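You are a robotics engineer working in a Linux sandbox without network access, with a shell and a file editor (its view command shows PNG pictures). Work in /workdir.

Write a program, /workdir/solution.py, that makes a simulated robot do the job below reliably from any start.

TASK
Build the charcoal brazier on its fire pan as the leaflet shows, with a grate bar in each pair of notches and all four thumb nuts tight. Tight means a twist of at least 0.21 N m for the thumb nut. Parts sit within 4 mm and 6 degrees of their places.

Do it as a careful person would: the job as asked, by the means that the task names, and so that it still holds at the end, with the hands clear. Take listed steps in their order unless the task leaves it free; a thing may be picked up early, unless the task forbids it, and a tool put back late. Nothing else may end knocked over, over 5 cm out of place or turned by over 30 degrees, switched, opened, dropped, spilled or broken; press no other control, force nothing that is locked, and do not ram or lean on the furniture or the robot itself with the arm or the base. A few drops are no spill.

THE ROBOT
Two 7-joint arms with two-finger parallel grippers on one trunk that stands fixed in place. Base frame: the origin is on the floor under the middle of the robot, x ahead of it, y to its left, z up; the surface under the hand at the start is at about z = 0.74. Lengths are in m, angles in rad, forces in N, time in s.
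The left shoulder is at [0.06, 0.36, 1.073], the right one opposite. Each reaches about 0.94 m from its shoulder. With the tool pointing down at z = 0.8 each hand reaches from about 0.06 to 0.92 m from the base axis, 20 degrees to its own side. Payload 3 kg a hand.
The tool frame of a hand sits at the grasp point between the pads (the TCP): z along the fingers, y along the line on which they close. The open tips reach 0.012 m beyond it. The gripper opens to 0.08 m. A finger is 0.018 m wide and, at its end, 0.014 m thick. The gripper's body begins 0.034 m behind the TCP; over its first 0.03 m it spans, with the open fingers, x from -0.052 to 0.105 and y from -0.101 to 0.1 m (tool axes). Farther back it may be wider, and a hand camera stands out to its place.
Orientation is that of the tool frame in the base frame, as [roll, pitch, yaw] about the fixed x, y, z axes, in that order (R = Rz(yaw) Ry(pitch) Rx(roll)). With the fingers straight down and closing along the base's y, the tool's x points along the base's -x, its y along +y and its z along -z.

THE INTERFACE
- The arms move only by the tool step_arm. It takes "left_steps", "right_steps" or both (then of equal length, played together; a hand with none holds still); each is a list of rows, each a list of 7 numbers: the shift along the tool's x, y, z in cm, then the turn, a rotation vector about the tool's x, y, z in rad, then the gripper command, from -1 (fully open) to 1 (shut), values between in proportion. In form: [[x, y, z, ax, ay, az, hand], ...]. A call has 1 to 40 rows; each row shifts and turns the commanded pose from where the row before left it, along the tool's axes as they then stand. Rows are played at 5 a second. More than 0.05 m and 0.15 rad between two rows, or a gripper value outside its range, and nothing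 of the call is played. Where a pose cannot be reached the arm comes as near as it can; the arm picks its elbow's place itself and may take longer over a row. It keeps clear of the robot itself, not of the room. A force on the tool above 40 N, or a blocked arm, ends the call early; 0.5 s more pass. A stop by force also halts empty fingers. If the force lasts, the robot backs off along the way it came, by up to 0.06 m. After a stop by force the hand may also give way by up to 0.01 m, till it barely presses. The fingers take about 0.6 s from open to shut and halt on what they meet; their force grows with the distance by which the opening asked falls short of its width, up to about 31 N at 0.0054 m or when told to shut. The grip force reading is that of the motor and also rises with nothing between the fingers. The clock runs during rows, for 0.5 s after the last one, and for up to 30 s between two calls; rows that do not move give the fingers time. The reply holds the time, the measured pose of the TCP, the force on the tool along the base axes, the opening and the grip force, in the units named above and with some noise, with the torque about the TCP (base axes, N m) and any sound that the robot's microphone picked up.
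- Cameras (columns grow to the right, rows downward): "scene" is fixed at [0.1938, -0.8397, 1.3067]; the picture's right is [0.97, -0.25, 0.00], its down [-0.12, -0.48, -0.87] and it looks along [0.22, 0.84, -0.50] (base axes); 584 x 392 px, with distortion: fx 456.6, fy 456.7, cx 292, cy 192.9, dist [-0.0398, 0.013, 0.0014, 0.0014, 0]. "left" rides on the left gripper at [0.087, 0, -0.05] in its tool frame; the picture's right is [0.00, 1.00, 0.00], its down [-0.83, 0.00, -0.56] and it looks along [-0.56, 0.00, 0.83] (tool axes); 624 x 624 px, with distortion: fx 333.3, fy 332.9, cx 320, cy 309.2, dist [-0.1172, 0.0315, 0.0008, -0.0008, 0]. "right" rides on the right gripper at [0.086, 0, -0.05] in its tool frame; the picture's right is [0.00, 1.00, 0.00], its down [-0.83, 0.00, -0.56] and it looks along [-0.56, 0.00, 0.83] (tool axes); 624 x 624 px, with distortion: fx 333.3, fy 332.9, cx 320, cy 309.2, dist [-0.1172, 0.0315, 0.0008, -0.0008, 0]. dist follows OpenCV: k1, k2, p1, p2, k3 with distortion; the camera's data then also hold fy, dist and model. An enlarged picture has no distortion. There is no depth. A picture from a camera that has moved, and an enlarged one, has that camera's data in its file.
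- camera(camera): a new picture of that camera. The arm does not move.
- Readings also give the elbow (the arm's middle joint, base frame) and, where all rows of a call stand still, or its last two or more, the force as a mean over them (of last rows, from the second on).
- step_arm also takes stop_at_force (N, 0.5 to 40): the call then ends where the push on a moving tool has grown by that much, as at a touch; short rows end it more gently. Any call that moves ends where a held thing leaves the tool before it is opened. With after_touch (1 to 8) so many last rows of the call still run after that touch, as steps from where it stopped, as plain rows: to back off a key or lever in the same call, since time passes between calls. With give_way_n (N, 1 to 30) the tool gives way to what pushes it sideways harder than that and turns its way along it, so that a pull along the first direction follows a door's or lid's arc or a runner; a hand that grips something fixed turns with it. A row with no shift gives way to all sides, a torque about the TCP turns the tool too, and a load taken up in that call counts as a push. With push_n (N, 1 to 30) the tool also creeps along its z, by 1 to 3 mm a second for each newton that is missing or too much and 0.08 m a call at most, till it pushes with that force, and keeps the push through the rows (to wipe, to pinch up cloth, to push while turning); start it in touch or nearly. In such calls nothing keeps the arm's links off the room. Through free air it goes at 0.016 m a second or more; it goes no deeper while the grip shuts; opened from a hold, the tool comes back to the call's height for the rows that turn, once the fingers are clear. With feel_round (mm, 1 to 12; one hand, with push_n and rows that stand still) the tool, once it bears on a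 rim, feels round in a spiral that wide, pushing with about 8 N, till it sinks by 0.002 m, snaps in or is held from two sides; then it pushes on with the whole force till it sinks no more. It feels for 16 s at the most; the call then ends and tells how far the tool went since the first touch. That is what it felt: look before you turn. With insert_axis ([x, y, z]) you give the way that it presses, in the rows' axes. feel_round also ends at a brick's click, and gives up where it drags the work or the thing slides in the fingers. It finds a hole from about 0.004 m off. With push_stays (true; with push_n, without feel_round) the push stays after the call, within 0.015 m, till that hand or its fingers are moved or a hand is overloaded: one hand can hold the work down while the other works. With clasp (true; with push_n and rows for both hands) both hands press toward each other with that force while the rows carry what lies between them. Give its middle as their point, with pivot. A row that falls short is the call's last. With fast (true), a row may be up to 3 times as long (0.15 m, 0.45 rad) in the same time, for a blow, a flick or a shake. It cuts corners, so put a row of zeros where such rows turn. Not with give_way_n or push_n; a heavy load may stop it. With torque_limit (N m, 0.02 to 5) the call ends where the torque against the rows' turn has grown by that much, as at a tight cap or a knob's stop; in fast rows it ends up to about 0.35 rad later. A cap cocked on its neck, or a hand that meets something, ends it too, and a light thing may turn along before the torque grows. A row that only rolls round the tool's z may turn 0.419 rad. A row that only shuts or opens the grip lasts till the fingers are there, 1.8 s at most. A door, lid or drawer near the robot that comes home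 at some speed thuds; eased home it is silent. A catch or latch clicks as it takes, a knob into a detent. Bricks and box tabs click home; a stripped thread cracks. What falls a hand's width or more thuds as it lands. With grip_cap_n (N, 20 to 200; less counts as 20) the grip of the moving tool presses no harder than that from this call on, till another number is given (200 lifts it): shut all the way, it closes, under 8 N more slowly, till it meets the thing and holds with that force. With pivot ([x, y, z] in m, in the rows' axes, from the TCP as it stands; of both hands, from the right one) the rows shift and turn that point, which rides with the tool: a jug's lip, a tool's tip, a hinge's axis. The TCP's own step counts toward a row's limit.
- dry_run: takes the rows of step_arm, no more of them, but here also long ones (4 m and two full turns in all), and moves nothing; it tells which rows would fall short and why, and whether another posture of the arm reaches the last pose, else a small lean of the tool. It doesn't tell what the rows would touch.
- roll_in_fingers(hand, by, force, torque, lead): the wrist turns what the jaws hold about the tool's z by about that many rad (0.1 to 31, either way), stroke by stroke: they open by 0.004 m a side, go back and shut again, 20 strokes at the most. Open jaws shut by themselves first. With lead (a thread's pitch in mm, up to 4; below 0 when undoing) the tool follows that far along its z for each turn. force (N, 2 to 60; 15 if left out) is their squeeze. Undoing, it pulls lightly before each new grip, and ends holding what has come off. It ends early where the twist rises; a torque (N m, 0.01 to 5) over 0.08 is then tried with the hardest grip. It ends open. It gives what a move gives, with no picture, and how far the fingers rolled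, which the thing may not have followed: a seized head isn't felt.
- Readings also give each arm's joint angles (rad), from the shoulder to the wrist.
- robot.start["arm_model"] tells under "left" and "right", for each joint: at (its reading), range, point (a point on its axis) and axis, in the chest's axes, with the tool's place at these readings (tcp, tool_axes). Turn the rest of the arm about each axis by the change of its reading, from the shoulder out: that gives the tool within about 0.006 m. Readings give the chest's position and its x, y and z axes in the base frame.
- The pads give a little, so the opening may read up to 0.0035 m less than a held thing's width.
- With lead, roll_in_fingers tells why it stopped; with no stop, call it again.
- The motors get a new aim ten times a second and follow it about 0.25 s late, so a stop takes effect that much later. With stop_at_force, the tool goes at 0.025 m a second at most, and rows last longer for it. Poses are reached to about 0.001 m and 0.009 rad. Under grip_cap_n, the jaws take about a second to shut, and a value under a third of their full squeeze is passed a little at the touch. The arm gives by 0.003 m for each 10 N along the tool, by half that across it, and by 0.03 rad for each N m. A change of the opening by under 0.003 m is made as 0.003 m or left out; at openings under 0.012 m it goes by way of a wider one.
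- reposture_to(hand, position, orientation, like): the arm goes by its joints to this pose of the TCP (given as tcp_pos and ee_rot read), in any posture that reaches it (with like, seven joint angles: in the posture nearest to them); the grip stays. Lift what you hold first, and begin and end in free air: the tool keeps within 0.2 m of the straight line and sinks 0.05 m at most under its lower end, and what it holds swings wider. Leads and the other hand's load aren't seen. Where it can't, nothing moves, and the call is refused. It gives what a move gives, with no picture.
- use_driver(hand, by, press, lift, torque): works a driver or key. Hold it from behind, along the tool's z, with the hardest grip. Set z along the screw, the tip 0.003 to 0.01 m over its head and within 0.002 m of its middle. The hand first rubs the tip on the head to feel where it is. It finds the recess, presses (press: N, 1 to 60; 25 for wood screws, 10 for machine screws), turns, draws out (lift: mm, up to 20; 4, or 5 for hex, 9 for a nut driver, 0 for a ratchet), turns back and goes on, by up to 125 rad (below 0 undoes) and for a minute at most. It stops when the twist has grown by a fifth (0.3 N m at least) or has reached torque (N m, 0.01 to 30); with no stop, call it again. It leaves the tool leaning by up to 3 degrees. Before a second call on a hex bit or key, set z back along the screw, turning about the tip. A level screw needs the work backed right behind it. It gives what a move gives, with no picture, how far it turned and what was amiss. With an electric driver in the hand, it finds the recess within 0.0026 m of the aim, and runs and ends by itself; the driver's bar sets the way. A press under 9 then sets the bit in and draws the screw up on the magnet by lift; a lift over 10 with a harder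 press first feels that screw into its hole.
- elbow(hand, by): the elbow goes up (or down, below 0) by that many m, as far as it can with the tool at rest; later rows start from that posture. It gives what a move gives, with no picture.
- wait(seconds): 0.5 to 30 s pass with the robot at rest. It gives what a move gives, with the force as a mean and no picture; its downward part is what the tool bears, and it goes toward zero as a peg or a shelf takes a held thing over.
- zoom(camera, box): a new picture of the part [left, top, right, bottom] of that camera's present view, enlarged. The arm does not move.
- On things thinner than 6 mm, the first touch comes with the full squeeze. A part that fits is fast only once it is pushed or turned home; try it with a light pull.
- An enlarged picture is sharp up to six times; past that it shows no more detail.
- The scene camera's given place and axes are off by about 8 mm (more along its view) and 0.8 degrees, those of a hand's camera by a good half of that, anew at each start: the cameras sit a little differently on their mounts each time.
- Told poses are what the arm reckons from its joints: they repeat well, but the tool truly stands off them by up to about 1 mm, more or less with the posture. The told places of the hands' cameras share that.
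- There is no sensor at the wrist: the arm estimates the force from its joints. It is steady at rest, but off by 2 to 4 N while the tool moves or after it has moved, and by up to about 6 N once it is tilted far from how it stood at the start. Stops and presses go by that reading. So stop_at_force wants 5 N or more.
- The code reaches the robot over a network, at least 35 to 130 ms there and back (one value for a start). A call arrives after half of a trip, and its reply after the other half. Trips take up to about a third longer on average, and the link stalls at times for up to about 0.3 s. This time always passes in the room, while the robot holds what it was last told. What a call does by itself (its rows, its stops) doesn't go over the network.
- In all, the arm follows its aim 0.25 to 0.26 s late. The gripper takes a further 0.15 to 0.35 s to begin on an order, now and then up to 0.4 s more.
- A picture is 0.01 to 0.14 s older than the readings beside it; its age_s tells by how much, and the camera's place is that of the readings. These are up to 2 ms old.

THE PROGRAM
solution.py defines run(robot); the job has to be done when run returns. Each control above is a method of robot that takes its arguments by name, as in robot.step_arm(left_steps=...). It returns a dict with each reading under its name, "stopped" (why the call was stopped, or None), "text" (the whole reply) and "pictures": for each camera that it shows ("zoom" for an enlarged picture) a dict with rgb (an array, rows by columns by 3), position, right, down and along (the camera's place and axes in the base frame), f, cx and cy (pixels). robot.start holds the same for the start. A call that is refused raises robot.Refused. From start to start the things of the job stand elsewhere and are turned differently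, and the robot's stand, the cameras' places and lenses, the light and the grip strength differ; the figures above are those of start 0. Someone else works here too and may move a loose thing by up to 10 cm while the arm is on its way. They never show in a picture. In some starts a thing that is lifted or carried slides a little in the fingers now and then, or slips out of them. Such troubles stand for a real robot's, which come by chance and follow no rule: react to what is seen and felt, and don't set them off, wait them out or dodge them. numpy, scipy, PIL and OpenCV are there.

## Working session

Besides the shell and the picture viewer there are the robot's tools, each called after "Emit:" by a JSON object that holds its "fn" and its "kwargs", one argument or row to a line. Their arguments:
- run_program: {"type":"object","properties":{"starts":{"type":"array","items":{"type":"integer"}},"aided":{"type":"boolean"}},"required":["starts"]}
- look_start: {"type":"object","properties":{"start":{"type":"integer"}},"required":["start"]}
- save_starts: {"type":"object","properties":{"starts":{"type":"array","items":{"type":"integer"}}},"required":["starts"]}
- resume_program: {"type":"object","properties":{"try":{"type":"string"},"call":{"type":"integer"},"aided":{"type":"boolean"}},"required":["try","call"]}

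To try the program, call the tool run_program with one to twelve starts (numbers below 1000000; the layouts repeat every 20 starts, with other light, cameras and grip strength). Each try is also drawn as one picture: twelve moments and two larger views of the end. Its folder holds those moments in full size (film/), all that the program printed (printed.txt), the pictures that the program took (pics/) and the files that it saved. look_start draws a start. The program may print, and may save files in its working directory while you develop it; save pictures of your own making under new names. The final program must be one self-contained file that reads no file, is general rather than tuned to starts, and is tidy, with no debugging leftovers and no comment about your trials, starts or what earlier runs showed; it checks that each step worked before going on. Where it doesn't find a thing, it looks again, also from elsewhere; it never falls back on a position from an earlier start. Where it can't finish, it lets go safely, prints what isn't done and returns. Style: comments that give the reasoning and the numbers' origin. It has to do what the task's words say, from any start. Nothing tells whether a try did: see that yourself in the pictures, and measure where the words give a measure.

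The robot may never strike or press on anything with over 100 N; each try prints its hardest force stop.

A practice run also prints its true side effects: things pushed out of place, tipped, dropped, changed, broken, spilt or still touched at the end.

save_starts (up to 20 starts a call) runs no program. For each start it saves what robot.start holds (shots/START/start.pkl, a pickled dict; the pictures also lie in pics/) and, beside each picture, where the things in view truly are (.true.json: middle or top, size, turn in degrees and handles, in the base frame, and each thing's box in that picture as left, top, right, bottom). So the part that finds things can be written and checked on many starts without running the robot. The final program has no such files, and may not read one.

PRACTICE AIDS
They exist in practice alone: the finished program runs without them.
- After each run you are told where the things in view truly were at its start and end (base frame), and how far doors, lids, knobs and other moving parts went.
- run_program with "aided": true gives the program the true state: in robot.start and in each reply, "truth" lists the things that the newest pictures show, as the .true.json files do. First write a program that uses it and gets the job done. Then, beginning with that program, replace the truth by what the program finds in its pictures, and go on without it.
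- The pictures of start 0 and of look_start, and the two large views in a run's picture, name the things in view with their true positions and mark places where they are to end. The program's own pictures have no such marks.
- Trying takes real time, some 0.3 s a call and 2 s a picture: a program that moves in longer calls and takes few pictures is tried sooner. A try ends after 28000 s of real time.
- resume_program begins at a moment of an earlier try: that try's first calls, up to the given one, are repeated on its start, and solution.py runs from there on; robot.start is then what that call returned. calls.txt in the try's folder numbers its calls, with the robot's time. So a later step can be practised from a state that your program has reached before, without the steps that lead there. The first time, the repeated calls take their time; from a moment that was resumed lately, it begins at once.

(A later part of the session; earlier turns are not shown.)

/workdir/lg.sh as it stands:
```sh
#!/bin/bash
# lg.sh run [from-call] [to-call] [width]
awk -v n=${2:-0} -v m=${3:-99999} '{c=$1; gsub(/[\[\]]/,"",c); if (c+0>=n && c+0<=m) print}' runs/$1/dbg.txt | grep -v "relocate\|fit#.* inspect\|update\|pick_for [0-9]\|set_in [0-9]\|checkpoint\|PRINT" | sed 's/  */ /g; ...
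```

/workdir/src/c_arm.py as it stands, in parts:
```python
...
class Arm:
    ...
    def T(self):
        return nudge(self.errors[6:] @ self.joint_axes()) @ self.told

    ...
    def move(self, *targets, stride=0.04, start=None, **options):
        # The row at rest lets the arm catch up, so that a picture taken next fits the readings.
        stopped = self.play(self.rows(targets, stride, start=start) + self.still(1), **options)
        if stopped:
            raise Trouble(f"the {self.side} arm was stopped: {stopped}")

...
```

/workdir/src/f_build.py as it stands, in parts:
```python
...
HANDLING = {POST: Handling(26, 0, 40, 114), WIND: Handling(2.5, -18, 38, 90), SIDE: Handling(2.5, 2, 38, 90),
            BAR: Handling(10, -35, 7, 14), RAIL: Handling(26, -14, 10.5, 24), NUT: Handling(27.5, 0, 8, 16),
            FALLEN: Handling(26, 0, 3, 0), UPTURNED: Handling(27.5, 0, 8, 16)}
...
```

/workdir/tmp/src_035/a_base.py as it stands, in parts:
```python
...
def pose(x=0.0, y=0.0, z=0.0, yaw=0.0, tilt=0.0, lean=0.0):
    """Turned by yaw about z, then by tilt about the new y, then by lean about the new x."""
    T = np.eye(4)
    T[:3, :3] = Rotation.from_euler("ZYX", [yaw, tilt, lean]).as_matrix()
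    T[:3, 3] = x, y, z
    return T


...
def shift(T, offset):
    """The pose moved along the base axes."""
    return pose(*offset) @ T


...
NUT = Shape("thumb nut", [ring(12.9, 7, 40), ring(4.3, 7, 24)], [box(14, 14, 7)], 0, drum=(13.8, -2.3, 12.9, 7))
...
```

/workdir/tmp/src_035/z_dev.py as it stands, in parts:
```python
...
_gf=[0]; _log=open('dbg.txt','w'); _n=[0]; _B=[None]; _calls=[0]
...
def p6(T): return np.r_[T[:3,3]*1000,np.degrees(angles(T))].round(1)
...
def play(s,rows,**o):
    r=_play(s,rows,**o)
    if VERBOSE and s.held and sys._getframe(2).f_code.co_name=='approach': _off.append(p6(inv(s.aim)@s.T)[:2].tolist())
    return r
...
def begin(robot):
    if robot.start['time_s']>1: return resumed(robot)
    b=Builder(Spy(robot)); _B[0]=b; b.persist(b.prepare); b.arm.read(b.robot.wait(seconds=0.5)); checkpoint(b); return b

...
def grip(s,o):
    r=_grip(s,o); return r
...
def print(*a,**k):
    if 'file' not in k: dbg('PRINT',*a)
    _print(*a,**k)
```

```bash
cd /workdir; ./lg.sh 040_start204 0 260 220 | head -50; echo; sed -n 211,222p runs/040_start204/dbg.txt | cut -c1-420; grep -n "shunt\|take left grate" runs/032_start4/dbg.txt runs/035_start104/dbg.txt | sed 's/  */ /g' | cut -c1-220
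```

```text
[4] unwind left
[7] fit#1 find_pan fire pan 0.83 [5.9 2.6 -12.8 -0. 0. 0. ]
[7] find_pan [401.9 158.6 740. -0. 0. 0. ]
[47] calibrate left [401. 159.7 740. -0.1 0. 0. ] [1.9 0.5 -7.4 -6.1 3.8 -0.4 0. 0.5 0.2 -0.4 -0.3 -0.1 0.1 -0.2]
[61] unwind right
[112] calibrate right [401.1 158.4 740. -0.1 0. 0. ] [-0.3 0.9 -0.9 5.6 -9.3 -5.5 0. -0.5 0.7 -0.3 0. 0.9 -0. 0.7]
[125] shunt False thumb nut [557.1 14.7 747. 0. 0. 0. ]
[127] unwind left
[135] measure_pan [401.1 159.7 -0. ] [0.7, 0.71, 0.69, 0.67] #13
[146] take left post [417.2 -268.5 -152.1] w 0.0258 g 35.9 F [0.1 -0.9 -2.1]
[149] true in hand [0.7 -0.3 -39.7] tilt 1
[150] fit#16 held 0.81 [0.1 -39.5] -> [0.4 0.8 -38.7 -0. 0.1 -0.6]
[150] fit#17 held 0.81 [0.1 -39.5] -> [0.4 0.8 -38.7 -0. 0.1 -0.6]
[158] lower 1.0 [] [-0.1 0.9 1. 0.2 -0. -0.1] [1.4 0.5 0.1]
[168] inspect [0.7 -0.4 0.1 0.2 0. 0. ]
[169] shunt False thumb nut [557.1 14.7 747. 0. 0. 0. ]
[172] unwind right
[180] measure_pan [401.1 158.6 -0.2] [0.78, 0.69, 0.68, 0.56] #23
[191] take right post [250.2 38.4 144. ] w 0.0258 g 36.1 F [0.5 -0.8 -2.4]
[194] true in hand [-0.6 1. -39.6] tilt 1
[195] fit#26 held 0.82 [-1.4 -40.8] -> [-1.9 -0.6 -40.6 0. 0.2 -0.6]
[195] fit#27 held 0.83 [-1.4 -40.8] -> [-1.9 -0.6 -40.6 -0. 0.1 -0.6]
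[202] lower 97.6 [] [0.4 1.1 97.6 0.2 0. 0. ] [0.7 0.1 -1.2]
[203] step_arm right p [0.3059 0.2754 0.8669] F [0.4, 0.2, -0.9] w 0.0259 | 
[204] lower 0.2 [] [-0.1 0.8 0.2 0.1 -0.1 -0.1] [2.1 -2.2 -0.3]
[214] inspect [-0.7 0.4 0.6 0.2 0. 0. ]
[215] shunt False thumb nut [557.1 14.7 747. 0. 0. 0. ]
[223] measure_pan [401.1 158.5 -0.2] [0.78, 0.67, 0.71, 0.55] #33
[234] take right post [313.3 -48.8 81.7] w 0.0258 g 35.8 F [-0.9 -0.5 -0.4]
[237] true in hand [1.9 0.5 -39.6] tilt 0
[238] fit#36 held 0.85 [-0.4 -40.9] -> [-0.7 -0.2 -40.9 -0.2 0.2 0.1]
[238] fit#37 held 0.85 [-0.4 -40.9] -> [-0.6 -0.2 -41. -0.2 0.3 0.1]
[246] lower 0.2 [] [-0.5 -0.4 0.2 0.4 0. 0.1] [0.6 -1.1 0.6]
[256] inspect [0. -0.2 0. 0.4 0. 0. ]

[751]   fit#124 relocate grate bar 0.62 [ 6.6 -0.2  0.   0.1  0.   0. ]
[752]    step_arm left p [0.2138 0.4334 0.7976] F [-2.3, -1.2, -2.1] w 0.008 | left hand out of reach, approached as far as the arm can: row 15 (row 15: the arm would meet the robot's body; short by 0.004 m and 0.0 rad) 
[752] stroke TROUBLE the left arm could not reach where it was sent
[752] drag TROUBLE the left arm could not reach where it was sent
[752] pick_for TROUBLE the left arm could not reach where it was sent
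[752] PRINT Setback: the left arm could not reach where it was sent.
[753]    step_arm left p [0.2143 0.4337 0.8977] F [-1.6, -0.7, -1.7] w 0.008 | left hand out of reach, approached as far as the arm can: row 11 (row 11: the arm would meet the robot's body; short by 0.005 m and 0.0 rad) 
[755] unwind left 0s
[762] measure_pan [400.6 159.9  -0.1] [0.74, 0.65, 0.52, 0.61] #128 0s
[776] unwind right 0s
[788] update [('top rai', 436, 572), ('top rai', 638, 547), ('grate b', 224, 328), ('thumb n', 480, 373), ('thumb n', 330, -234), ('thumb n', 558, 15), ('thumb n', 570, 68)] 14s
[790] unwind left 0s
runs/032_start4/dbg.txt:9:[125] shunt False thumb nut [555.4 16.4 747. 0. 0. 0. ] 0s
runs/032_start4/dbg.txt:158:[569] take left grate bar [378.4 437.8 -87.2] w 0.0097 g 40.1 F [ 2.3 0. -3.2] q [ 0.1 0.2 -0.3 2.8 0.7 0.1 -2.4] 0s
runs/032_start4/dbg.txt:175:[618] take left grate bar [334.1 468.1 -88.3] w 0.0097 g 39.4 F [ 1.5 -0.1 -2.6] q [ 0.2 0.2 -0.4 2.9 1. 0.1 -2.7] 0s
runs/032_start4/dbg.txt:192:[667] take left grate bar [280.9 477.9 -88.4] w 0.0097 g 40.1 F [ 0.6 -1.5 -1.6] q [-1.9 -1. 1.9 2.9 1.7 0.9 -3.2] 0s
runs/032_start4/dbg.txt:208:[701] shunt False grate bar [222.1 328.8 748. 94.5 0. 0. ] 0s
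runs/032_start4/dbg.txt:216:[739] shunt False grate bar [232.2 329.6 748. 90.1 0. 0. ] 0s
runs/032_start4/dbg.txt:227:[782] dry shunt left: row 5 (row 5: joint 2, 4 at its end; short by 0.111 m and 0.0 rad; another posture of the arm reaches the last pose)
runs/032_start4/dbg.txt:228:[783] dry shunt left: row 8 (row 8: joint 2, 4 at its end; short by 0.111 m and 0.0 rad; another posture of the arm reaches the last pose)
runs/032_start4/dbg.txt:229:[784] dry shunt left: row 4, 5 (row 4: joint 2, 4 at its end; short by 0.01 m and 0.035 rad; another posture of the arm reaches the last pose)
runs/032_start4/dbg.txt:230:[785] dry shunt left: row 7, 8 (row 7: joint 2, 4 at its end; short by 0.009 m and 0.052 rad; another posture of the arm reaches the last pose)
runs/032_start4/dbg.txt:233:[796] take left grate bar [255. 328. 79.3] w 0.0095 g 40.1 F [ 0.7 -0.9 -1.6] q [-1.6 0.2 1.1 3. 0.7 0.5 0.3] 0s
runs/032_start4/dbg.txt:237:[802] shunt True grate bar [255. 328. 748. 79.3 0. 0. ] 2s
runs/032_start4/dbg.txt:242:[819] take left grate bar [340.7 494.3 -44.5] w 0.0097 g 39.9 F [ 1.8 1.1 -2.3] q [-0.8 0.2 0.1 2.9 -0.7 0. -0.8] 0s
runs/032_start4/dbg.txt:374:[1131] shunt True thumb nut [555.8 16.4 747. 0. 0. 0. ] 1s
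runs/035_start104/dbg.txt:18:[128] dry shunt left: row 3, 4 (row 3: the arm would meet the robot's body; short by 0.064 m and 0.297 rad; another posture of the arm reaches the
runs/035_start104/dbg.txt:19:[129] dry shunt left: row 4, 5 (row 4: the arm would meet the robot's body; short by 0.06 m and 0.157 rad; another posture of the arm reaches the 
runs/035_start104/dbg.txt:22:[140] take left grate bar [223.6 330. 94.4] w 0.0099 g 21.8 F [-0.7 -0.9 -1.2] q [-0.3 -1.4 2. 3. 1.6 1.3 -1.5] 0s
runs/035_start104/dbg.txt:26:[146] shunt True grate bar [223.6 330. 748. 94.4 0. 0. ] 3s
runs/035_start104/dbg.txt:27:[146] shunt False thumb nut [556.6 14.8 747. 0. 0. 0. ] 0s
runs/035_start104/dbg.txt:141:[484] shunt False fallen post [ 481.7 -316. 753. 157.9 0. 0. ] 0s
runs/035_start104/dbg.txt:147:[503] shunt True fallen post [ 481.8 -314.3 753. -21.5 0. 0. ] 1s
runs/035_start104/dbg.txt:260:[921] take left grate bar [490.1 578.9 -90.1] w 0.0099 g 22.4 F [-0.5 0.9 -1.3] q [-0. 0.5 -0.4 2.4 0.6 0.4 -2.5] 0s
runs/035_start104/dbg.txt:277:[970] take left grate bar [380.6 436.8 -87.2] w 0.0099 g 22.0 F [ 0.7 0.4 -1.3] q [ 0.3 0.3 -0.4 2.8 0.8 0.1 -2.5] 0s
runs/035_start104/dbg.txt:294:[1019] take left grate bar [336.2 467.8 -88.4] w 0.0099 g 22.3 F [ 0.4 0.8 -1.7] q [ 0.3 0.2 -0.5 2.9 1.1 0.1 -2.8] 0s
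runs/035_start104/dbg.txt:312:[1087] take left grate bar [282.4 477.4 -88.5] w 0.0099 g 21.4 F [ 0.1 -0.1 -1.4] q [-1.9 -1. 1.9 2.9 1.7 0.9 -3.2] 0s
runs/035_start104/dbg.txt:327:[1133] shunt False grate bar [558. 190.1 748. 85.7 0. 0. ] 0s
runs/035_start104/dbg.txt:339:[1178] shunt False grate bar [557.9 188.9 748. 85.7 0. 0. ] 0s
runs/035_start104/dbg.txt:605:[2006] shunt True thumb nut [557. 15.9 747. 0. 0. 0. ] 1s
```

View /workdir/runs/040_start204/film.png

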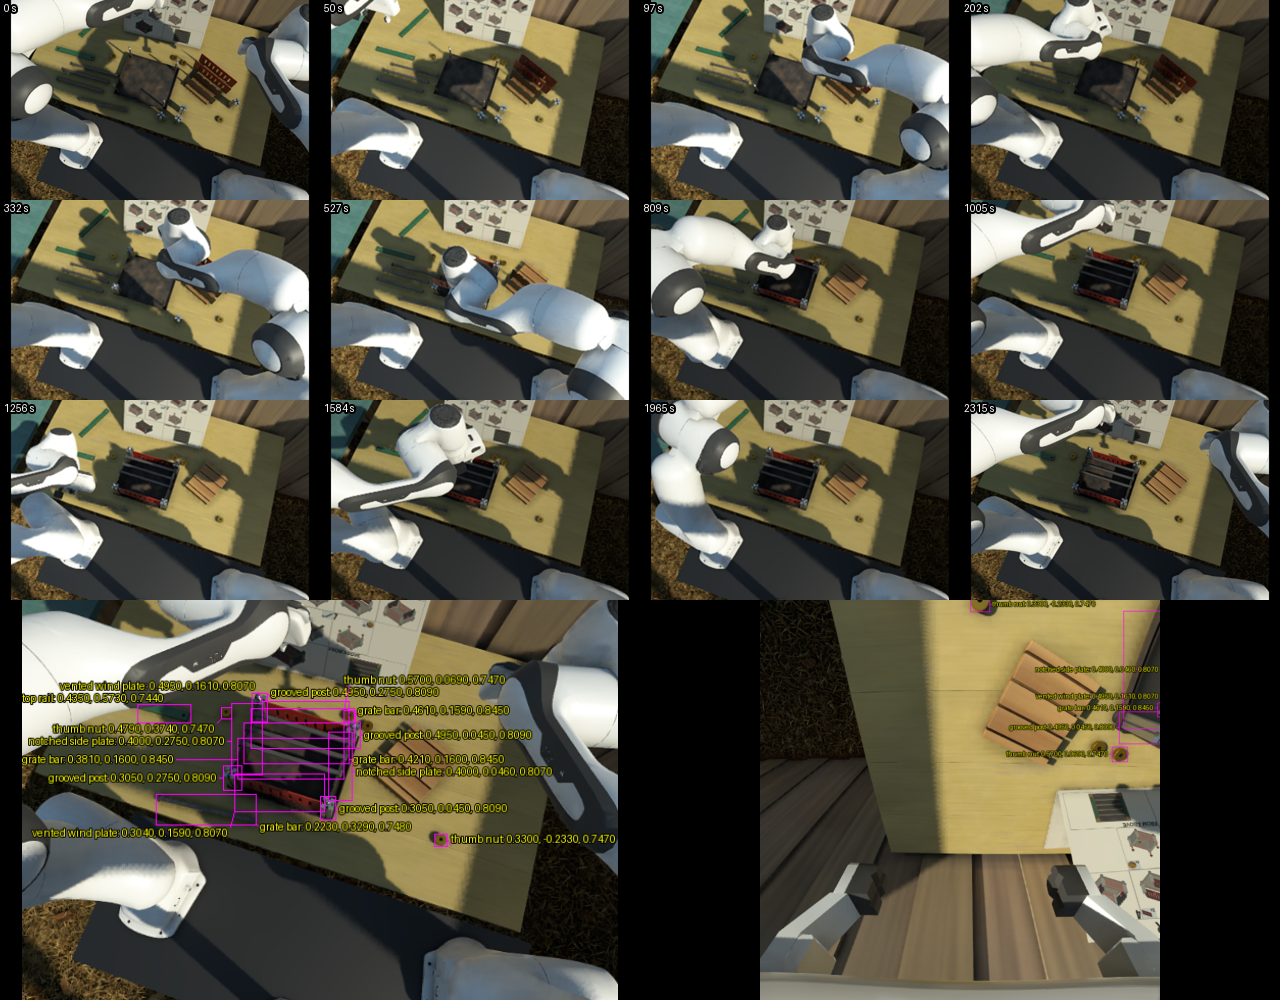

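```bash
cd /workdir; grep -n "TROUBLE\|inspect \[\|inspect None\|reach_round\|grip_anew\|ODD\|probe [1-]" runs/040_start215/dbg.txt | grep -v "fit#" | sed 's/  */ /g; s/\[ /[/g' | cut -c1-150 | head -70
```

```text
30:[178] inspect [0.5 0.4 -0. 0.2 0. 0. ] 1s
45:[223] inspect [-0.2 0.8 -0. 0.5 0. 0. ] 1s
61:[266] inspect [1. -0.2 0.2 -0.3 0. 0. ] 1s
77:[309] inspect [0.6 0.4 0.3 0.3 0. 0. ] 1s
88:[358] probe 1 92.9 [1.9 2. 6.7] 0s
94:[395] inspect [1.8 -1.2 0. -0.2 0. 0. ] 2s
103:[423] set_in TROUBLE the vented wind plate slipped out of the fingers
106:[429] ODD vented wind plate [0.545, -0.196, 0.791] -78.0 6
117:[469] inspect [0.6 0.4 0.3 1. 0. 0. ] 1s
120:[477] inspect [-0.5 0.3 0.4 0.6 0. 0. ] 2s
123:[485] inspect [0.6 -0.5 0.4 -0.2 0. 0. ] 2s
126:[493] inspect [0.7 0.3 0.4 0.4 0. 0. ] 2s
129:[501] inspect None 2s
142:[564] ODD notched side plate [0.42, -0.222, 0.791] -78.0 6
143:[564] ODD notched side plate [0.464, -0.213, 0.791] -78.0 6
146:[569] inspect [0.2 1.1 -0. 0.2 0. 0. ] 2s
151:[586] take TROUBLE the notched side plate is no longer where it was
166:[631] inspect [0.8 0.8 0. 1.1 0. 0. ] 2s
169:[639] inspect [-0.6 0.8 0. 0.1 0. 0. ] 1s
172:[647] inspect [0.7 -0.4 0.1 -0.3 0. 0. ] 2s
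175:[655] inspect [0.3 0.7 0. 1.5 0. 0. ] 2s
178:[663] inspect None 3s
182:[679] take TROUBLE the notched side plate is no longer where it was
197:[724] inspect [0.6 0.6 0.5 1.1 0. 0. ] 1s
200:[732] inspect [-0.5 0.5 0.5 0.1 0. 0. ] 1s
203:[740] inspect [0.8 -0.3 0. 0.1 0. 0. ] 1s
206:[748] inspect [0.4 0.8 0.1 1.2 0. 0. ] 1s
209:[756] inspect None 2s
225:[827] inspect [0.9 1.3 0. -0.1 0.1 -0. ] 2s
241:[896] inspect [0.5 2.5 0. -0.1 -0. 0. ] 2s
250:[916] set_in TROUBLE the grate bar slipped out of the fingers
259:[963] inspect None 2s
275:[1011] inspect [-0.1 -0.5 0.4 0.1 0. 0. ] 2s
298:[1068] inspect [-0.3 -1.2 0.6 -0.5 0.2 -0. ] 2s
328:[1143] inspect [2.4 -0.6 0.3 0. 0.1 0. ] 2s
345:[1202] set_in TROUBLE the grate bar slipped out of the fingers
354:[1249] inspect None 2s
377:[1333] inspect [-0.4 -0.4 0.3 -0.3 -0.1 0. ] 2s
385:[1353] set_in TROUBLE the top rail slipped out of the fingers
394:[1400] inspect None 2s
408:[1451] inspect [0.6 -0.2 0. -0. 0.1 -0. ] 1s
436:[1557] inspect [0.2 0.1 0. -0.1 -0. 0. ] 1s
462:[1611] inspect [-1. -0.2 0.8 0. 0. 0. ] 0s
487:[1666] inspect [-0.7 0.5 0. -0. 0. 0. ] 0s
508:[1718] inspect [-1.1 -0.8 0. 0. 0. 0. ] 0s
532:[1770] inspect [-0.5 0.5 0.5 0. 0. 0. ] 0s
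```

```bash
cd /workdir; for s in 213 203 200; do echo == $s; grep -n "TROUBLE\|Setback\|40 N\|above\|force on\|no way" runs/040_start$s/dbg.txt | grep -v "fit#" | sed 's/  */ /g; s/\[ /[/g' | cut -c1-260 | head -24; done
```

```text
== 213
101:[357] take TROUBLE the right arm could not reach where it was sent
102:[357] PRINT Setback: the right arm could not reach where it was sent.
213:[773] take TROUBLE the grate bar is no longer where it was
214:[773] PRINT Setback: the grate bar is no longer where it was.
291:[976] set_in TROUBLE the grate bar slipped out of the fingers
292:[976] PRINT Setback: the grate bar slipped out of the fingers.
478:[1614] set_in TROUBLE the thumb nut slipped out of the fingers
479:[1614] PRINT Setback: the thumb nut slipped out of the fingers.
521:[1755] roll_in_fingers right p [0.3035 -0.1056 0.8795] F [2.8, -0.3, -0.1] w 0.0278 | stops so far: 1, the hardest at 40 N stopped: the force on the tool passed its limit at 40 N (the readings are from after the stop); the commanded pose is now the measure
523:[1772] roll_in_fingers right p [0.3032 -0.1055 0.8798] F [2.3, -0.8, 0.7] w 0.0432 | stops so far: 1, the hardest at 40 N fingers rolled: 1.885 strokes: 3 stopped: the twist at the wrist rose to the torque asked for
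525:[1789] roll_in_fingers right p [0.303 -0.1047 0.8798] F [1.3, 1.1, 0.6] w 0.0422 | stops so far: 1, the hardest at 40 N fingers rolled: 0.017 strokes: 2 stopped: the twist at the wrist rose to the torque asked for
527:[1806] roll_in_fingers right p [0.3035 -0.1058 0.8791] F [2.5, 0.7, 0.4] w 0.0422 | stops so far: 1, the hardest at 40 N fingers rolled: 3.403 strokes: 4 stopped: the twist at the wrist rose to the torque asked for
529:[1823] roll_in_fingers right p [0.3035 -0.1057 0.8778] F [1.0, 0.7, -0.2] w 0.0422 | stops so far: 1, the hardest at 40 N fingers rolled: 6.056 strokes: 9 stopped: the twist at the wrist rose to the torque asked for
531:[1840] roll_in_fingers right p [0.3044 -0.1073 0.8794] F [1.7, 0.3, 0.5] w 0.0428 | stops so far: 1, the hardest at 40 N fingers rolled: 3.997 strokes: 2
533:[1857] roll_in_fingers right p [0.3029 -0.1058 0.8783] F [2.2, 0.1, 0.4] w 0.0422 | stops so far: 1, the hardest at 40 N fingers rolled: 1.047 strokes: 4 stopped: the twist at the wrist rose to the torque asked for
535:[1874] roll_in_fingers right p [0.3031 -0.1063 0.8796] F [2.4, 0.6, 1.0] w 0.0422 | stops so far: 1, the hardest at 40 N fingers rolled: 3.683 strokes: 4 stopped: the twist at the wrist rose to the torque asked for
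537:[1891] roll_in_fingers right p [0.303 -0.1051 0.8794] F [2.1, 0.8, 1.0] w 0.0422 | stops so far: 1, the hardest at 40 N fingers rolled: 3.107 strokes: 4 stopped: the twist at the wrist rose to the torque asked for
539:[1908] roll_in_fingers right p [0.3033 -0.1062 0.878 ] F [1.4, 0.5, 0.1] w 0.0428 | stops so far: 1, the hardest at 40 N fingers rolled: 3.997 strokes: 3
541:[1925] roll_in_fingers right p [0.3033 -0.1066 0.8801] F [0.8, 0.3, 1.1] w 0.0432 | stops so far: 1, the hardest at 40 N fingers rolled: 0.035 strokes: 2 stopped: the twist at the wrist rose to the torque asked for
== 203
214:[780] PRINT Setback: it found no way there; nothing moved.
252:[909] step_arm left p [0.5587 0.3979 0.7544] F [-11.1, -0.2, 36.8] w 0.0258 | stops so far: 1, the hardest at 54 N stopped in row 1 (left hand): the force on the tool passed its limit at 54 N (the readings are from after the stop); the commanded pose is no
253:[910] take TROUBLE the top rail slipped out of the fingers
254:[910] PRINT Setback: the top rail slipped out of the fingers.
== 200
26:[163] set_down TROUBLE the thumb nut slipped out of the fingers
27:[163] shunt TROUBLE the thumb nut slipped out of the fingers
28:[163] PRINT Setback: the thumb nut slipped out of the fingers.
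268:[1003] take TROUBLE the grate bar is no longer where it was
269:[1003] shunt TROUBLE the grate bar is no longer where it was
270:[1003] pick_for TROUBLE the grate bar is no longer where it was
271:[1003] PRINT Setback: the grate bar is no longer where it was.
306:[1123] set_in TROUBLE the top rail slipped out of the fingers
307:[1123] PRINT Setback: the top rail slipped out of the fingers.
380:[1364] set_in TROUBLE the thumb nut slipped out of the fingers
381:[1364] PRINT Setback: the thumb nut slipped out of the fingers.
398:[1430] turn_over TROUBLE the upturned nut slipped out of the fingers
399:[1430] PRINT Setback: the upturned nut slipped out of the fingers.
417:[1504] PRINT Setback: the thumb nut lay upside down.
544:[2080] PRINT Setback: the thumb nut does not come tight.
585:[2357] PRINT Setback: the thumb nut does not sit in its place.
```

```bash
cd /workdir; ./lg.sh 040_start215 760 1560 150 | grep -v "true in hand\|held\|dry\|unwind\|detours" | head -90
```

```text
[767] measure_pan [450.3 110. -0. ] [0.68, 0.65, 0.5, 0.55] #150
[784] take left notched side plate [424.6 -221.1 -78.1] w 0.0023 g 39.0 F [-1.5 -0.7 -0.7]
[815] probe 0 76.4 [-0.9 -2.3 -1.8]
[817] lower 0.2 [] [0.5 0.6 0.2 0. 0.3 0.3] [1.1 -2. 0. ]
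[827] inspect [0.9 1.3 0. -0.1 0.1 -0. ]
[836] measure_pan [450.6 109.9 -0. ] [0.7, 0.62, 0.49, 0.53] #161
[853] take left notched side plate [467.1 -212.7 -78.2] w 0.0023 g 39.5 F [-1.7 -2.4 -1.2]
[884] probe 0 76.6 [-2.5 -1.9 0.4]
[886] lower 1.5 [] [0.8 -0.3 1.5 -0.2 -0. 0.2] [-1.6 0.3 2.4]
[896] inspect [0.5 2.5 0. -0.1 -0. 0. ]
[905] measure_pan [450.5 110. -0. ] [0.59, 0.68, 0.59, 0.65] #172
[914] take left grate bar [445. 419.1 -85.8] w 0.0096 g 39.5 F [-1.4 -0.4 -2. ]
[916] set_in TROUBLE the grate bar slipped out of the fingers
[927] measure_pan [450.5 110.1 -0. ] [0.7, 0.63, 0.51, 0.54] #178
[963] inspect None
[971] measure_pan [450.8 110.3 -0. ] [0.59, 0.68, 0.58, 0.65] #184
[980] take left grate bar [394.1 438. -91.6] w 0.0096 g 39.0 F [0. -1.1 -5.1]
[1000] probe 0 4.7 [-0.5 -1.5 -2.2]
[1001] lower 0.3 [] [-0.2 0.4 0.3 0.2 -0.1 -0.1] [0.1 -0.9 0.9]
[1011] inspect [-0.1 -0.5 0.4 0.1 0. 0. ]
[1025] measure_pan [450.9 109.5 -0. ] [0.72, 0.61, 0.65, 0.64] #194
[1034] take right grate bar [336. 412.1 85.2] w 0.0096 g 38.4 F [-0.1 -0.4 -0.6]
[1057] probe 0 4.9 [0.2 -0.4 -0.2]
[1058] lower 0.5 [] [0.3 -0.8 0.5 -0. -0.2 0.1] [-0.7 -1.5 5. ]
[1068] inspect [-0.3 -1.2 0.6 -0.5 0.2 -0. ]
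[1069] shunt False grate bar [462.7 419.1 748. 93.9 0. 0. ]
[1083] take left grate bar [264.6 411. 88.8] w 0.0096 g 38.4 F [-0.8 -2.2 -2.4]
[1087] lower -0.9 [] [0.9 -0.6 -0.5 0.2 0.2 -0.2] [-0.9 -0.3 1.3]
[1089] set_down [310. 383. 748. 0. 0. 0.]
[1089] shunt True grate bar [264.6 411. 748. 88.8 0. 0. ]
[1100] measure_pan [451. 109.6 -0. ] [0.73, 0.58, 0.63, 0.66] #206
[1109] take right grate bar [317.4 382.1 -179.9] w 0.0096 g 38.9 F [-0.8 0.7 -2.4]
[1132] probe 0 4.7 [0.5 1. 1.3]
[1133] lower 1.4 [] [0.8 -0.2 1.4 0. -0.6 -0.1] [0. -0.7 2.9]
[1143] inspect [2.4 -0.6 0.3 0. 0.1 0. ]
[1144] shunt False grate bar [462.7 419.1 748. 93.9 0. 0. ]
[1181] stroke 0.04133333333333333 [462.7 419.1 765. -176.1 0. 0. ] [432.8 417. 765. -176.1 0. 0. ]
[1181] drag True [463.5 420.2 748. 94. 0. 0. ]
[1191] measure_pan [450.6 110.2 -0. ] [0.61, 0.68, 0.6, 0.65] #217
[1200] take left grate bar [433.7 419. -86. ] w 0.0096 g 39.1 F [0.2 -0.4 0.3]
[1202] set_in TROUBLE the grate bar slipped out of the fingers
[1213] measure_pan [450.3 109.9 -0. ] [0.69, 0.64, 0.5, 0.54] #223
[1249] inspect None
[1249] shunt False grate bar [474. 394.2 748. 91.5 0. 0. ]
[1283] stroke 0.04133333333333333 [474. 394.2 765. -178.5 0. 0. ] [444. 393.4 765. -178.5 0. 0. ]
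[1283] drag True [474.8 394.8 748. 91.6 0. 0. ]
[1293] measure_pan [450.6 110.1 -0. ] [0.61, 0.69, 0.58, 0.64] #230
[1302] take left grate bar [443.7 394. -84.6] w 0.0096 g 39.0 F [-2.3 -2.1 -1.1]
[1322] probe 0 5.1 [-1.1 0.9 0. ]
[1323] lower 0.7 [] [-0.1 0.4 0.7 -0.3 -0.1 -0.2] [-1.5 -1. 1.9]
[1333] inspect [-0.4 -0.4 0.3 -0.3 -0.1 0. ]
[1342] measure_pan [450.2 109.9 -0. ] [0.7, 0.64, 0.52, 0.55] #240
[1351] take left top rail [563. 395.9 -83.5] w 0.0257 g 38.9 F [-0.3 -2.6 -2. ]
[1353] set_in TROUBLE the top rail slipped out of the fingers
[1364] measure_pan [450.4 110.1 0. ] [0.71, 0.63, 0.51, 0.55] #246
[1400] inspect None
[1408] measure_pan [450.6 110.2 -0. ] [0.76, 0.65, 0.51, 0.55] #252
[1417] take left top rail [496.7 433.9 -89.2] w 0.0257 g 38.5 F [-0.9 -0.1 -2.6]
[1440] probe 0 11.0 [0. -0.5 -2.5]
[1441] lower 0.0 [] [0.6 -0.1 0. -0.1 0. -0.2] [-0.6 -0.6 3.8]
[1451] inspect [0.6 -0.2 0. -0. 0.1 -0. ]
[1452] shunt False top rail [446.8 -86.1 744. 179.6 0. 0. ]
[1489] stroke 0.036 [446.8 -86.1 760. 89.6 0. 0. ] [551.8 -86.8 760. 89.6 0. 0. ]
[1489] drag True [448.2 -86.2 744. 179.6 0. 0. ]
[1500] take left top rail [553.4 -87. 179.5] w 0.0254 g 38.4 F [0.5 -0.3 -2. ]
[1504] lower 0.2 [] [0.4 0.4 0.4 0.1 0.2 -0. ] [-0.9 -1.5 -1.6]
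[1506] set_down [520. 443. 744. 135. 0. 0.]
[1506] shunt True top rail [553.4 -87. 744. 179.5 0. 0. ]
[1514] measure_pan [450.4 110.2 0. ] [0.74, 0.64, 0.5, 0.58] #265
[1523] take left top rail [519.8 444.2 -44.8] w 0.0257 g 38.8 F [-1.3 0.3 -2.1]
[1546] probe 0 10.3 [0.9 -2.1 -1.8]
[1547] lower 0.0 [] [0.1 0.2 0. -0.2 -0.1 -0.1] [1. -1.1 -1.6]
[1557] inspect [0.2 0.1 0. -0.1 -0. 0. ]
```

```bash
cd /workdir; ./lg.sh 040_start213 1690 2100 400 | sed 's/stops so far: 1, the hardest at 40 N//; s/stopped: the twist at the wrist rose to the torque asked for/TWIST/' | cut -c1-330 | head -60; echo; sed -n 246,253p runs/040_start203/dbg.txt | cut -c1-400
```

```text
[1699] stroke 0.004 [546.3 -91.6 768.7 180. -25.8 0. ] [546.3 -61.6 768.7 180. -25.8 0. ]
[1699] drag True [550.5 -90.6 747. 0. 0. 0. ]
[1701] unwind right
[1714] take right thumb nut [551.5 -60.2 0. ] w 0.027 g 41.8 F [0.7 0.7 -0.5]
[1714] detours [] 0
[1718] lower -0.2 [] [-0.7 -0.3 -0.1 0.3 0.1 -0. ] [2. 1.3 1. ]
[1720] set_down [610. -172.2 747. -135. 0. 0. ]
[1720] shunt True thumb nut [551.5 -60.2 747. 0. 0. 0. ]
[1728] measure_pan [398.9 9.5 -0.2] [0.77, 0.9, 0.96, 0.71] #274
[1739] take right thumb nut [609. -171.2 -0. ] w 0.0276 g 41.8 F [0.9 0.4 -1.8]
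[1739] detours [] 0
[1743] fit#279 held 0.85 [-0.7 -8.9] -> [-0.4 0. -8.1 0. -1.1 -0. ]
[1743] fit#280 held 0.85 [-0.7 -8.9] -> [-0.3 0. -8.2 0. -1. -0.1]
[1743] detours [] 0
[1750] lower -1.1 [] [-0.3 -0.1 -1.1 0.2 -0.1 0.1] [2.4 0.9 1.6]
[1751] roll_in_fingers right p [0.3034 -0.1053 0.8808] F [1.6, 1.3, 0.7] w 0.0438 | fingers rolled: 18.326 strokes: 7
[1753] roll_in_fingers right p [0.3035 -0.106 0.8811] F [2.4, -0.8, -0.8] w 0.0436 | fingers rolled: 16.232 strokes: 6
[1755] roll_in_fingers right p [0.3035 -0.1056 0.8795] F [2.8, -0.3, -0.1] w 0.0278 |  stopped: the force on the tool passed its limit at 40 N (the readings are from after the stop); the commanded pose is now the measured one fingers rolled: 3.142 strokes: 2
[1771] holds_fast False
[1772] roll_in_fingers right p [0.3032 -0.1055 0.8798] F [2.3, -0.8, 0.7] w 0.0432 |  fingers rolled: 1.885 strokes: 3 TWIST
[1788] holds_fast False
[1789] roll_in_fingers right p [0.303 -0.1047 0.8798] F [1.3, 1.1, 0.6] w 0.0422 |  fingers rolled: 0.017 strokes: 2 TWIST
[1805] holds_fast False
[1806] roll_in_fingers right p [0.3035 -0.1058 0.8791] F [2.5, 0.7, 0.4] w 0.0422 |  fingers rolled: 3.403 strokes: 4 TWIST
[1822] holds_fast False
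[1823] roll_in_fingers right p [0.3035 -0.1057 0.8778] F [1.0, 0.7, -0.2] w 0.0422 |  fingers rolled: 6.056 strokes: 9 TWIST
[1839] holds_fast False
[1840] roll_in_fingers right p [0.3044 -0.1073 0.8794] F [1.7, 0.3, 0.5] w 0.0428 |  fingers rolled: 3.997 strokes: 2
[1856] holds_fast False
[1857] roll_in_fingers right p [0.3029 -0.1058 0.8783] F [2.2, 0.1, 0.4] w 0.0422 |  fingers rolled: 1.047 strokes: 4 TWIST
[1873] holds_fast False
[1874] roll_in_fingers right p [0.3031 -0.1063 0.8796] F [2.4, 0.6, 1.0] w 0.0422 |  fingers rolled: 3.683 strokes: 4 TWIST
[1890] holds_fast False
[1891] roll_in_fingers right p [0.303 -0.1051 0.8794] F [2.1, 0.8, 1.0] w 0.0422 |  fingers rolled: 3.107 strokes: 4 TWIST
[1907] holds_fast False
[1908] roll_in_fingers right p [0.3033 -0.1062 0.878 ] F [1.4, 0.5, 0.1] w 0.0428 |  fingers rolled: 3.997 strokes: 3
[1924] holds_fast False
[1925] roll_in_fingers right p [0.3033 -0.1066 0.8801] F [0.8, 0.3, 1.1] w 0.0432 |  fingers rolled: 0.035 strokes: 2 TWIST
[1935] holds_fast True
[1944] inspect [-0.1 -0.7 0.5 0. 0. 0. ]
[1947] unwind right
[1948] unwind left
[1949] unwind right

[892] inspect [-0.3 -0.2  0.  -0.1  0.   0. ] 2s
[893] checkpoint 12
[894] pick_for 0s
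[901] measure_pan [450.   58.   -0.2] [0.67, 0.67, 0.73, 0.68] #153 0s
[904]   fit#154 relocate top rail 0.83 [-1.6  0.7  0.   0.   0.   0. ]
[906]   fit#155 relocate top rail 0.82 [ 0.3 -0.2  0.  -0.   0.   0. ]
[909]    step_arm left p [0.5587 0.3979 0.7544] F [-11.1, -0.2, 36.8] w 0.0258 |  stops so far: 1, the hardest at 54 N stopped in row 1 (left hand): the force on the tool passed its limit at 54 N (the readings are from after the stop); the commanded pose is now the measured one
[910] take TROUBLE the top rail slipped out of the fingers
```

```bash
cd /workdir; ./lg.sh 040_start200 1780 2600 300 | sed 's/stopped: the twist at the wrist rose to the torque asked for/TWIST/; s/roll_in_fingers/roll/' | grep -v "true in hand\|dry\|unwind\|detours" | cut -c1-190 | head -90; ls runs/040_start215 | grep -v "^fit\|^ck"
```

```text
[1786] lower 5.9 [] [-1.1 0.1 5.9 0.1 -0.1 0.1] [0.4 0.1 1.2]
[1787] step_arm left p [0.4946 -0.0558 0.8838] F [1.5, 0.0, 2.1] w 0.0274 | went: [0.0001, -0.0002, -0.0033] it sank and bears again, or is held from two sides; the commanded pose is now the
[1788] lower -1.0 [] [-0.5 0.4 -1. 0. -0.2 -0.5] [-0.6 1.6 6.5]
[1789] roll left p [0.4946 -0.056 0.881 ] F [0.1, 0.8, 1.0] w 0.0422 | fingers rolled: 18.85 strokes: 7
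[1791] roll left p [0.4943 -0.0556 0.8826] F [-0.1, -0.1, 0.6] w 0.0422 | fingers rolled: 15.708 strokes: 6
[1792] roll left p [0.4938 -0.0556 0.883 ] F [0.7, -0.3, 2.0] w 0.0422 | fingers rolled: 4.259 strokes: 6 TWIST
[1797] holds_fast True
[1806] inspect [-0.2 0.4 0.9 0. 0. 0. ]
[1818] measure_pan [399.1 60.7 0.2] [0.78, 0.73, 0.87, 0.76] #278
[1829] take right thumb nut [335.7 -139.3 90. ] w 0.0278 g 28.5 F [1.2 0.2 -2.6]
[1833] fit#283 held 0.83 [0.3 -10.3] -> [-0.7 -0.5 -9.6 0. -0.3 -0.4]
[1833] fit#284 held 0.83 [0.3 -10.3] -> [-0.7 -0.5 -9.6 0. -0.3 -0.4]
[1840] lower -0.6 [] [-0.8 0.2 -0.6 0.2 -0.2 0. ] [2. 1. 0.3]
[1841] roll right p [0.3033 -0.0562 0.8822] F [2.2, 0.6, -1.2] w 0.0433 | fingers rolled: 18.151 strokes: 7
[1843] roll right p [0.303 -0.056 0.8802] F [1.1, 1.2, -0.1] w 0.0433 | fingers rolled: 15.708 strokes: 6
[1845] roll right p [0.3032 -0.0562 0.8801] F [0.3, 1.0, -0.9] w 0.0422 | fingers rolled: 3.648 strokes: 4 TWIST
[1861] holds_fast False
[1862] roll right p [0.303 -0.0561 0.8801] F [1.4, 1.3, -1.4] w 0.0425 | fingers rolled: 0.541 strokes: 2 TWIST
[1878] holds_fast False
[1879] roll right p [0.3033 -0.0549 0.8797] F [0.2, 0.6, -1.0] w 0.0433 | fingers rolled: 0.401 strokes: 2 TWIST
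[1895] holds_fast False
[1896] roll right p [0.3027 -0.0558 0.8804] F [1.3, 1.9, -2.3] w 0.0433 | fingers rolled: 2.007 strokes: 4 TWIST
[1911] holds_fast False
[1912] roll right p [0.3023 -0.0556 0.8798] F [0.5, 0.9, 0.0] w 0.0425 | fingers rolled: 5.253 strokes: 5 TWIST
[1928] holds_fast False
[1929] roll right p [0.3025 -0.0549 0.8797] F [0.9, 1.3, -1.4] w 0.0425 | fingers rolled: 0.035 strokes: 2 TWIST
[1945] holds_fast False
[1946] roll right p [0.3031 -0.0543 0.8798] F [1.7, 0.0, -2.0] w 0.0433 | fingers rolled: 0.314 strokes: 2 TWIST
[1962] holds_fast False
[1963] roll right p [0.3031 -0.0557 0.8793] F [0.5, 0.2, -0.3] w 0.0422 | fingers rolled: 0.384 strokes: 2 TWIST
[1979] holds_fast False
[1980] roll right p [0.3043 -0.0566 0.8796] F [0.4, 1.6, -0.7] w 0.0433 | fingers rolled: 3.997 strokes: 5
[1996] holds_fast False
[1997] roll right p [0.3032 -0.0573 0.8788] F [0.5, 0.9, -1.6] w 0.0422 | fingers rolled: 0.035 strokes: 2 TWIST
[2013] holds_fast False
[2014] roll right p [0.3018 -0.0562 0.8792] F [0.6, 2.0, 0.5] w 0.0422 | fingers rolled: 3.683 strokes: 4 TWIST
[2030] holds_fast False
[2031] roll right p [0.3016 -0.0558 0.8786] F [2.7, 0.4, -0.3] w 0.0422 | fingers rolled: 3.107 strokes: 4 TWIST
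[2047] holds_fast False
[2048] roll right p [0.302 -0.0552 0.8801] F [0.9, 1.4, -1.3] w 0.0422 | fingers rolled: 0.0 strokes: 2 TWIST
[2063] holds_fast False
[2064] roll right p [0.3016 -0.0563 0.8796] F [2.1, 1.2, 0.6] w 0.0425 | fingers rolled: 1.414 strokes: 4 TWIST
[2080] holds_fast False
[2090] measure_pan [397.5 59.8 -0.2] [0.62, 0.84, 0.79, 0.63] #288
[2126] inspect [-0.2 -0.1 1.1 0. 0. 0. ]
[2137] measure_pan [397. 59.1 -0.3] [0.62, 0.84, 0.79, 0.56] #294
[2142] reach_round True
[2143] roll left p [0.3009 -0.0553 0.8785] F [2.0, 0.9, 0.3] w 0.0433 | fingers rolled: 0.035 strokes: 2 TWIST
[2159] holds_fast False
[2160] roll left p [0.3013 -0.0543 0.8802] F [1.5, 0.5, -0.8] w 0.0422 | fingers rolled: 1.1 strokes: 3 TWIST
[2175] holds_fast False
[2176] roll left p [0.3014 -0.054 0.8803] F [1.8, 0.6, -1.1] w 0.0433 | fingers rolled: 0.384 strokes: 2 TWIST
[2191] holds_fast False
[2192] roll left p [0.3015 -0.0552 0.881 ] F [0.7, 1.2, -0.1] w 0.0433 | fingers rolled: 0.384 strokes: 2 TWIST
[2207] holds_fast False
[2208] roll left p [0.3005 -0.0557 0.881 ] F [1.1, 0.1, -0.5] w 0.0422 | fingers rolled: 0.384 strokes: 2 TWIST
[2223] holds_fast False
[2224] roll left p [0.2995 -0.0554 0.8809] F [1.6, 0.8, 0.8] w 0.0422 | fingers rolled: 0.384 strokes: 2 TWIST
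[2239] holds_fast False
[2240] roll left p [0.2993 -0.0539 0.8808] F [1.4, 0.3, -0.7] w 0.0422 | fingers rolled: 0.384 strokes: 2 TWIST
[2255] holds_fast False
[2256] roll left p [0.3 -0.0543 0.8808] F [2.0, 1.4, 0.6] w 0.0433 | fingers rolled: 0.96 strokes: 3 TWIST
[2271] holds_fast False
[2272] roll left p [0.3001 -0.0538 0.8808] F [0.7, 0.0, -0.6] w 0.0422 | fingers rolled: 0.541 strokes: 2 TWIST
[2287] holds_fast False
[2288] roll left p [0.3001 -0.0539 0.881 ] F [1.5, 0.7, 0.0] w 0.0433 | fingers rolled: 0.384 strokes: 2 TWIST
[2303] holds_fast False
[2304] roll left p [0.2995 -0.054 0.8813] F [1.0, 0.4, 0.3] w 0.0422 | fingers rolled: 1.012 strokes: 4 TWIST
[2319] holds_fast False
[2320] roll left p [0.2996 -0.0537 0.8814] F [1.9, 1.0, -0.1] w 0.0422 | fingers rolled: 0.489 strokes: 2 TWIST
[2335] holds_fast False
[2336] roll left p [0.2993 -0.0539 0.8825] F [1.5, 1.2, -0.2] w 0.0429 | fingers rolled: 4.154 strokes: 5
[2348] holds_fast True
[2357] inspect [-3. 2.8 1.7 -0. 0. 0. ]
[2366] measure_pan [395.7 60.2 -1.1] [0.65, 0.85, 0.79, 0.59] #300
[2402] inspect [-0. 0.5 1.5 -0. 0. 0. ]
[2410] measure_pan [395.8 60.1 -1.1] [0.63, 0.84, 0.79, 0.58] #306
[2415] reach_round True
[2416] roll left p [0.2996 -0.0526 0.8785] F [0.5, 1.9, -0.5] w 0.0433 | fingers rolled: 0.017 strokes: 2 TWIST
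[2432] holds_fast False
[2433] roll left p [0.299 -0.0533 0.8807] F [1.2, 1.0, 0.3] w 0.0425 | fingers rolled: 0.035 strokes: 2 TWIST
[2448] holds_fast False
[2449] roll left p [0.2991 -0.053 0.8809] F [0.4, 1.0, 0.0] w 0.0433 | fingers rolled: 1.431 strokes: 4 TWIST
[2464] holds_fast False
[2465] roll left p [0.2981 -0.053 0.8814] F [1.4, 1.1, 0.4] w 0.0422 | fingers rolled: 2.059 strokes: 4 TWIST
[2480] holds_fast False
[2481] roll left p [0.2981 -0.0522 0.8816] F [0.4, 1.8, -0.5] w 0.0433 | fingers rolled: 1.937 strokes: 4 TWIST
[2496] holds_fast False
[2497] roll left p [0.2979 -0.0534 0.8827] F [0.0, 0.9, -0.3] w 0.0429 | fingers rolled: 1.396 strokes: 4 TWIST
[2512] holds_fast False
calls.txt
dbg.txt
film
film.png
pics
printed.txt
solution.py
```

View /workdir/runs/040_start203/fit155.jpg

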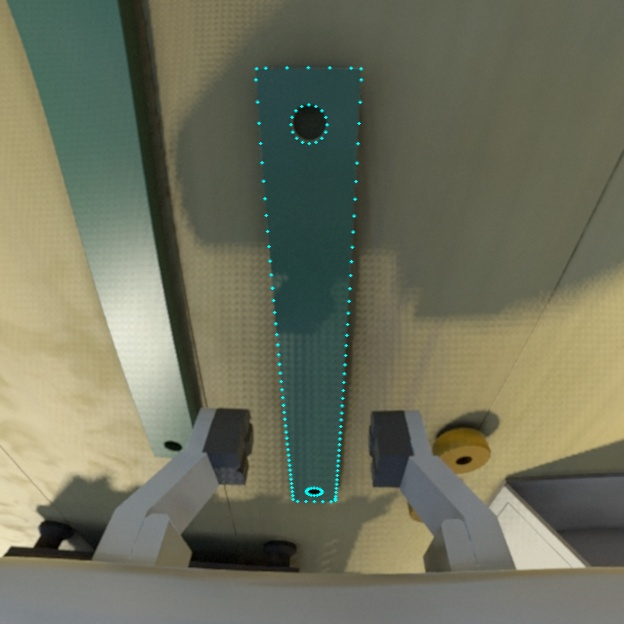

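```bash
cd /workdir; sed -n 1845,1850p runs/040_start200/calls.txt | cut -c1-200; grep -c "sound\|heard" runs/040_start200/dbg.txt; grep "sound\|heard" runs/040_start200/dbg.txt | cut -c1-200 | head -5; for r in runs/0[34]*; do [ -f $r/dbg.txt ] && echo -n "$(basename $r): $(grep holds_fast $r/dbg.txt | awk '{printf "%s", substr($3,1,1)}') | "; done; echo; cat src/z_foot.py; grep -n "checkpoint" runs/040_start200/dbg.txt | tail -4
```

```text
1845 3482.3 s roll_in_fingers
1846 3483.3 s step_arm
1847 3484.8 s step_arm
1848 3486.4 s step_arm
1849 3487.2 s step_arm
1850 3487.9 s step_arm
2
[163]    step_arm right p [ 0.2417 -0.0932  0.9131] F [1.8, 1.3, -1.3] w 0.0 |  heard: thud stopped in row 19 (right hand): the held thing left the tool; the commanded pose is now the measured one
[1430]    step_arm left p [ 0.2738 -0.1744  0.9769] F [0.7, 0.3, 1.7] w 0.0 |  heard: thud stopped in row 6 (left hand): the held thing left the tool; the commanded pose is now the measured one
030_start1:  | 030_start10: TTTT | 030_start11: TTTT | 030_start13: TTTT | 030_start15: TTTT | 030_start4:  | 030_start5: TTTT | 030_start7: TTTT | 031_start5: TTT | 032_start1:  | 032_start10: TTTT | 032_start102: TTTT | 032_start108: TTTT | 032_start109: TTTT | 032_start112:  | 032_start116:  | 032_start117:  | 032_start118: TTTT | 032_start119: TTTT | 032_start4: TTTT | 033_start1:  | 034_start1:  | 035_start1: TTTT | 035_start103: TTTT | 035_start104: TTTT | 035_start105: TFFFFT | 035_start107:  | 035_start110: FTFFTFTT | 035_start112:  | 035_start113:  | 035_start116: TTTT | 035_start117: TTTT | 038_start1:  | 039_start1:  | 040_start200: FTFFFFFFFFFTTFFFFFFFFFFFFFFFFFFFFFFFFFFTFFFFFFFFT | 040_start203: TTTT | 040_start204:  | 040_start205: TTTT | 040_start206: TTFTT | 040_start210: TTTT | 040_start211: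 FFFFFTFFFFFFFFFFTTT | 040_start212: TFFFFFTTT | 040_start213: FFFFFFFTTFFTFFFFFFFFFFT | 040_start214: TTFTFFFFFFFFFFFFT | 040_start215: TTTT | 040_start216: TTTT | 

def run(robot):
    b=begin(robot); e=b.bench; arm=b.arms[0]; b.use(arm)
    for along in (0.48,0.48,0.57,0.68,0.8):
        part=max([t for t in e.loose if t.shape is BAR],key=lambda t:-abs(t.at[0]-0.48)); shape=BAR
        gs=[turn@pose(along*shape.half[0],0,HANDLING[shape].grasp[2,3]+dip(.55),0,tilt) for turn in turns(shape) for tilt in (0.55,)]
        g=min(gs,key=lambda g:arm.strain(part.T@g))
        try:
            b.take(part,g); T=arm.T; up=shift(T,[0,0,0.24]); arm.move(up); arm.move(shift(up,[0,0.1,0]),up)
            r=b.robot.camera(camera='left')
            c=min([t for t in r['truth'] if t['name']==shape.name],key=lambda t:np.linalg.norm(t['centre']-arm.T[:3,3]))
            print(shape.name,along,((c['centre']-arm.told[:3,3])*1000).round(1),c.get('tilt'),arm.force,arm.torque)
            arm.move(shift(T,[0,0,0.05]),stride=0.005,stop_at_force=15); b.set_down(part.T)
        except Trouble as t:
            print(shape.name,along,t)
            if arm.held: break
            b.recover()
369:[1341] checkpoint 15
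475:[1756] checkpoint 16
498:[1807] checkpoint 17
617:[2560] checkpoint 18
```

```bash
cd /workdir; cat > src/z_foot.py <<'EOF'

def run(robot):
    b=begin(robot); arm=b.arms[1]; b.arm=arm; arm.asked=arm.opening
    def nut():
        r=b.robot.camera(camera='right')
        c=min([t for t in r['truth'] if 'nut' in t['name']],key=lambda t:np.linalg.norm(t['centre']-arm.T[:3,3]))
        return c['centre'],c['yaw']
    print(nut(),p6(arm.told))
    for z in (0.8801,0.8780,0.8765,0.882,0.8801):
        arm.move(shift(arm.T,[0,0,z-arm.told[2,3]]))
        arm.move(arm.T@pose(yaw=0.5)); t0=arm.torque[2]; arm.grip(0); o=[];t=[]
        for _ in range(12):
            o.append(round((arm.opening-0.027)*1e4)); t.append(round((arm.torque[2]-t0)*100))
            arm.play([[0,0,0,0,0,0.09,1]])
        print('z',round(arm.told[2,3],4),o,t,_gf[0],arm.force)
        arm.grip(HANDLING[NUT].opening); arm.move(arm.T@pose(yaw=0.58))
        print('  ',nut())
EOF
echo "040_start200 1807 1845" > resume.txt; ./build.sh "src/z_dev.py src/z_foot.py"
```

```text
1942 solution.py
```

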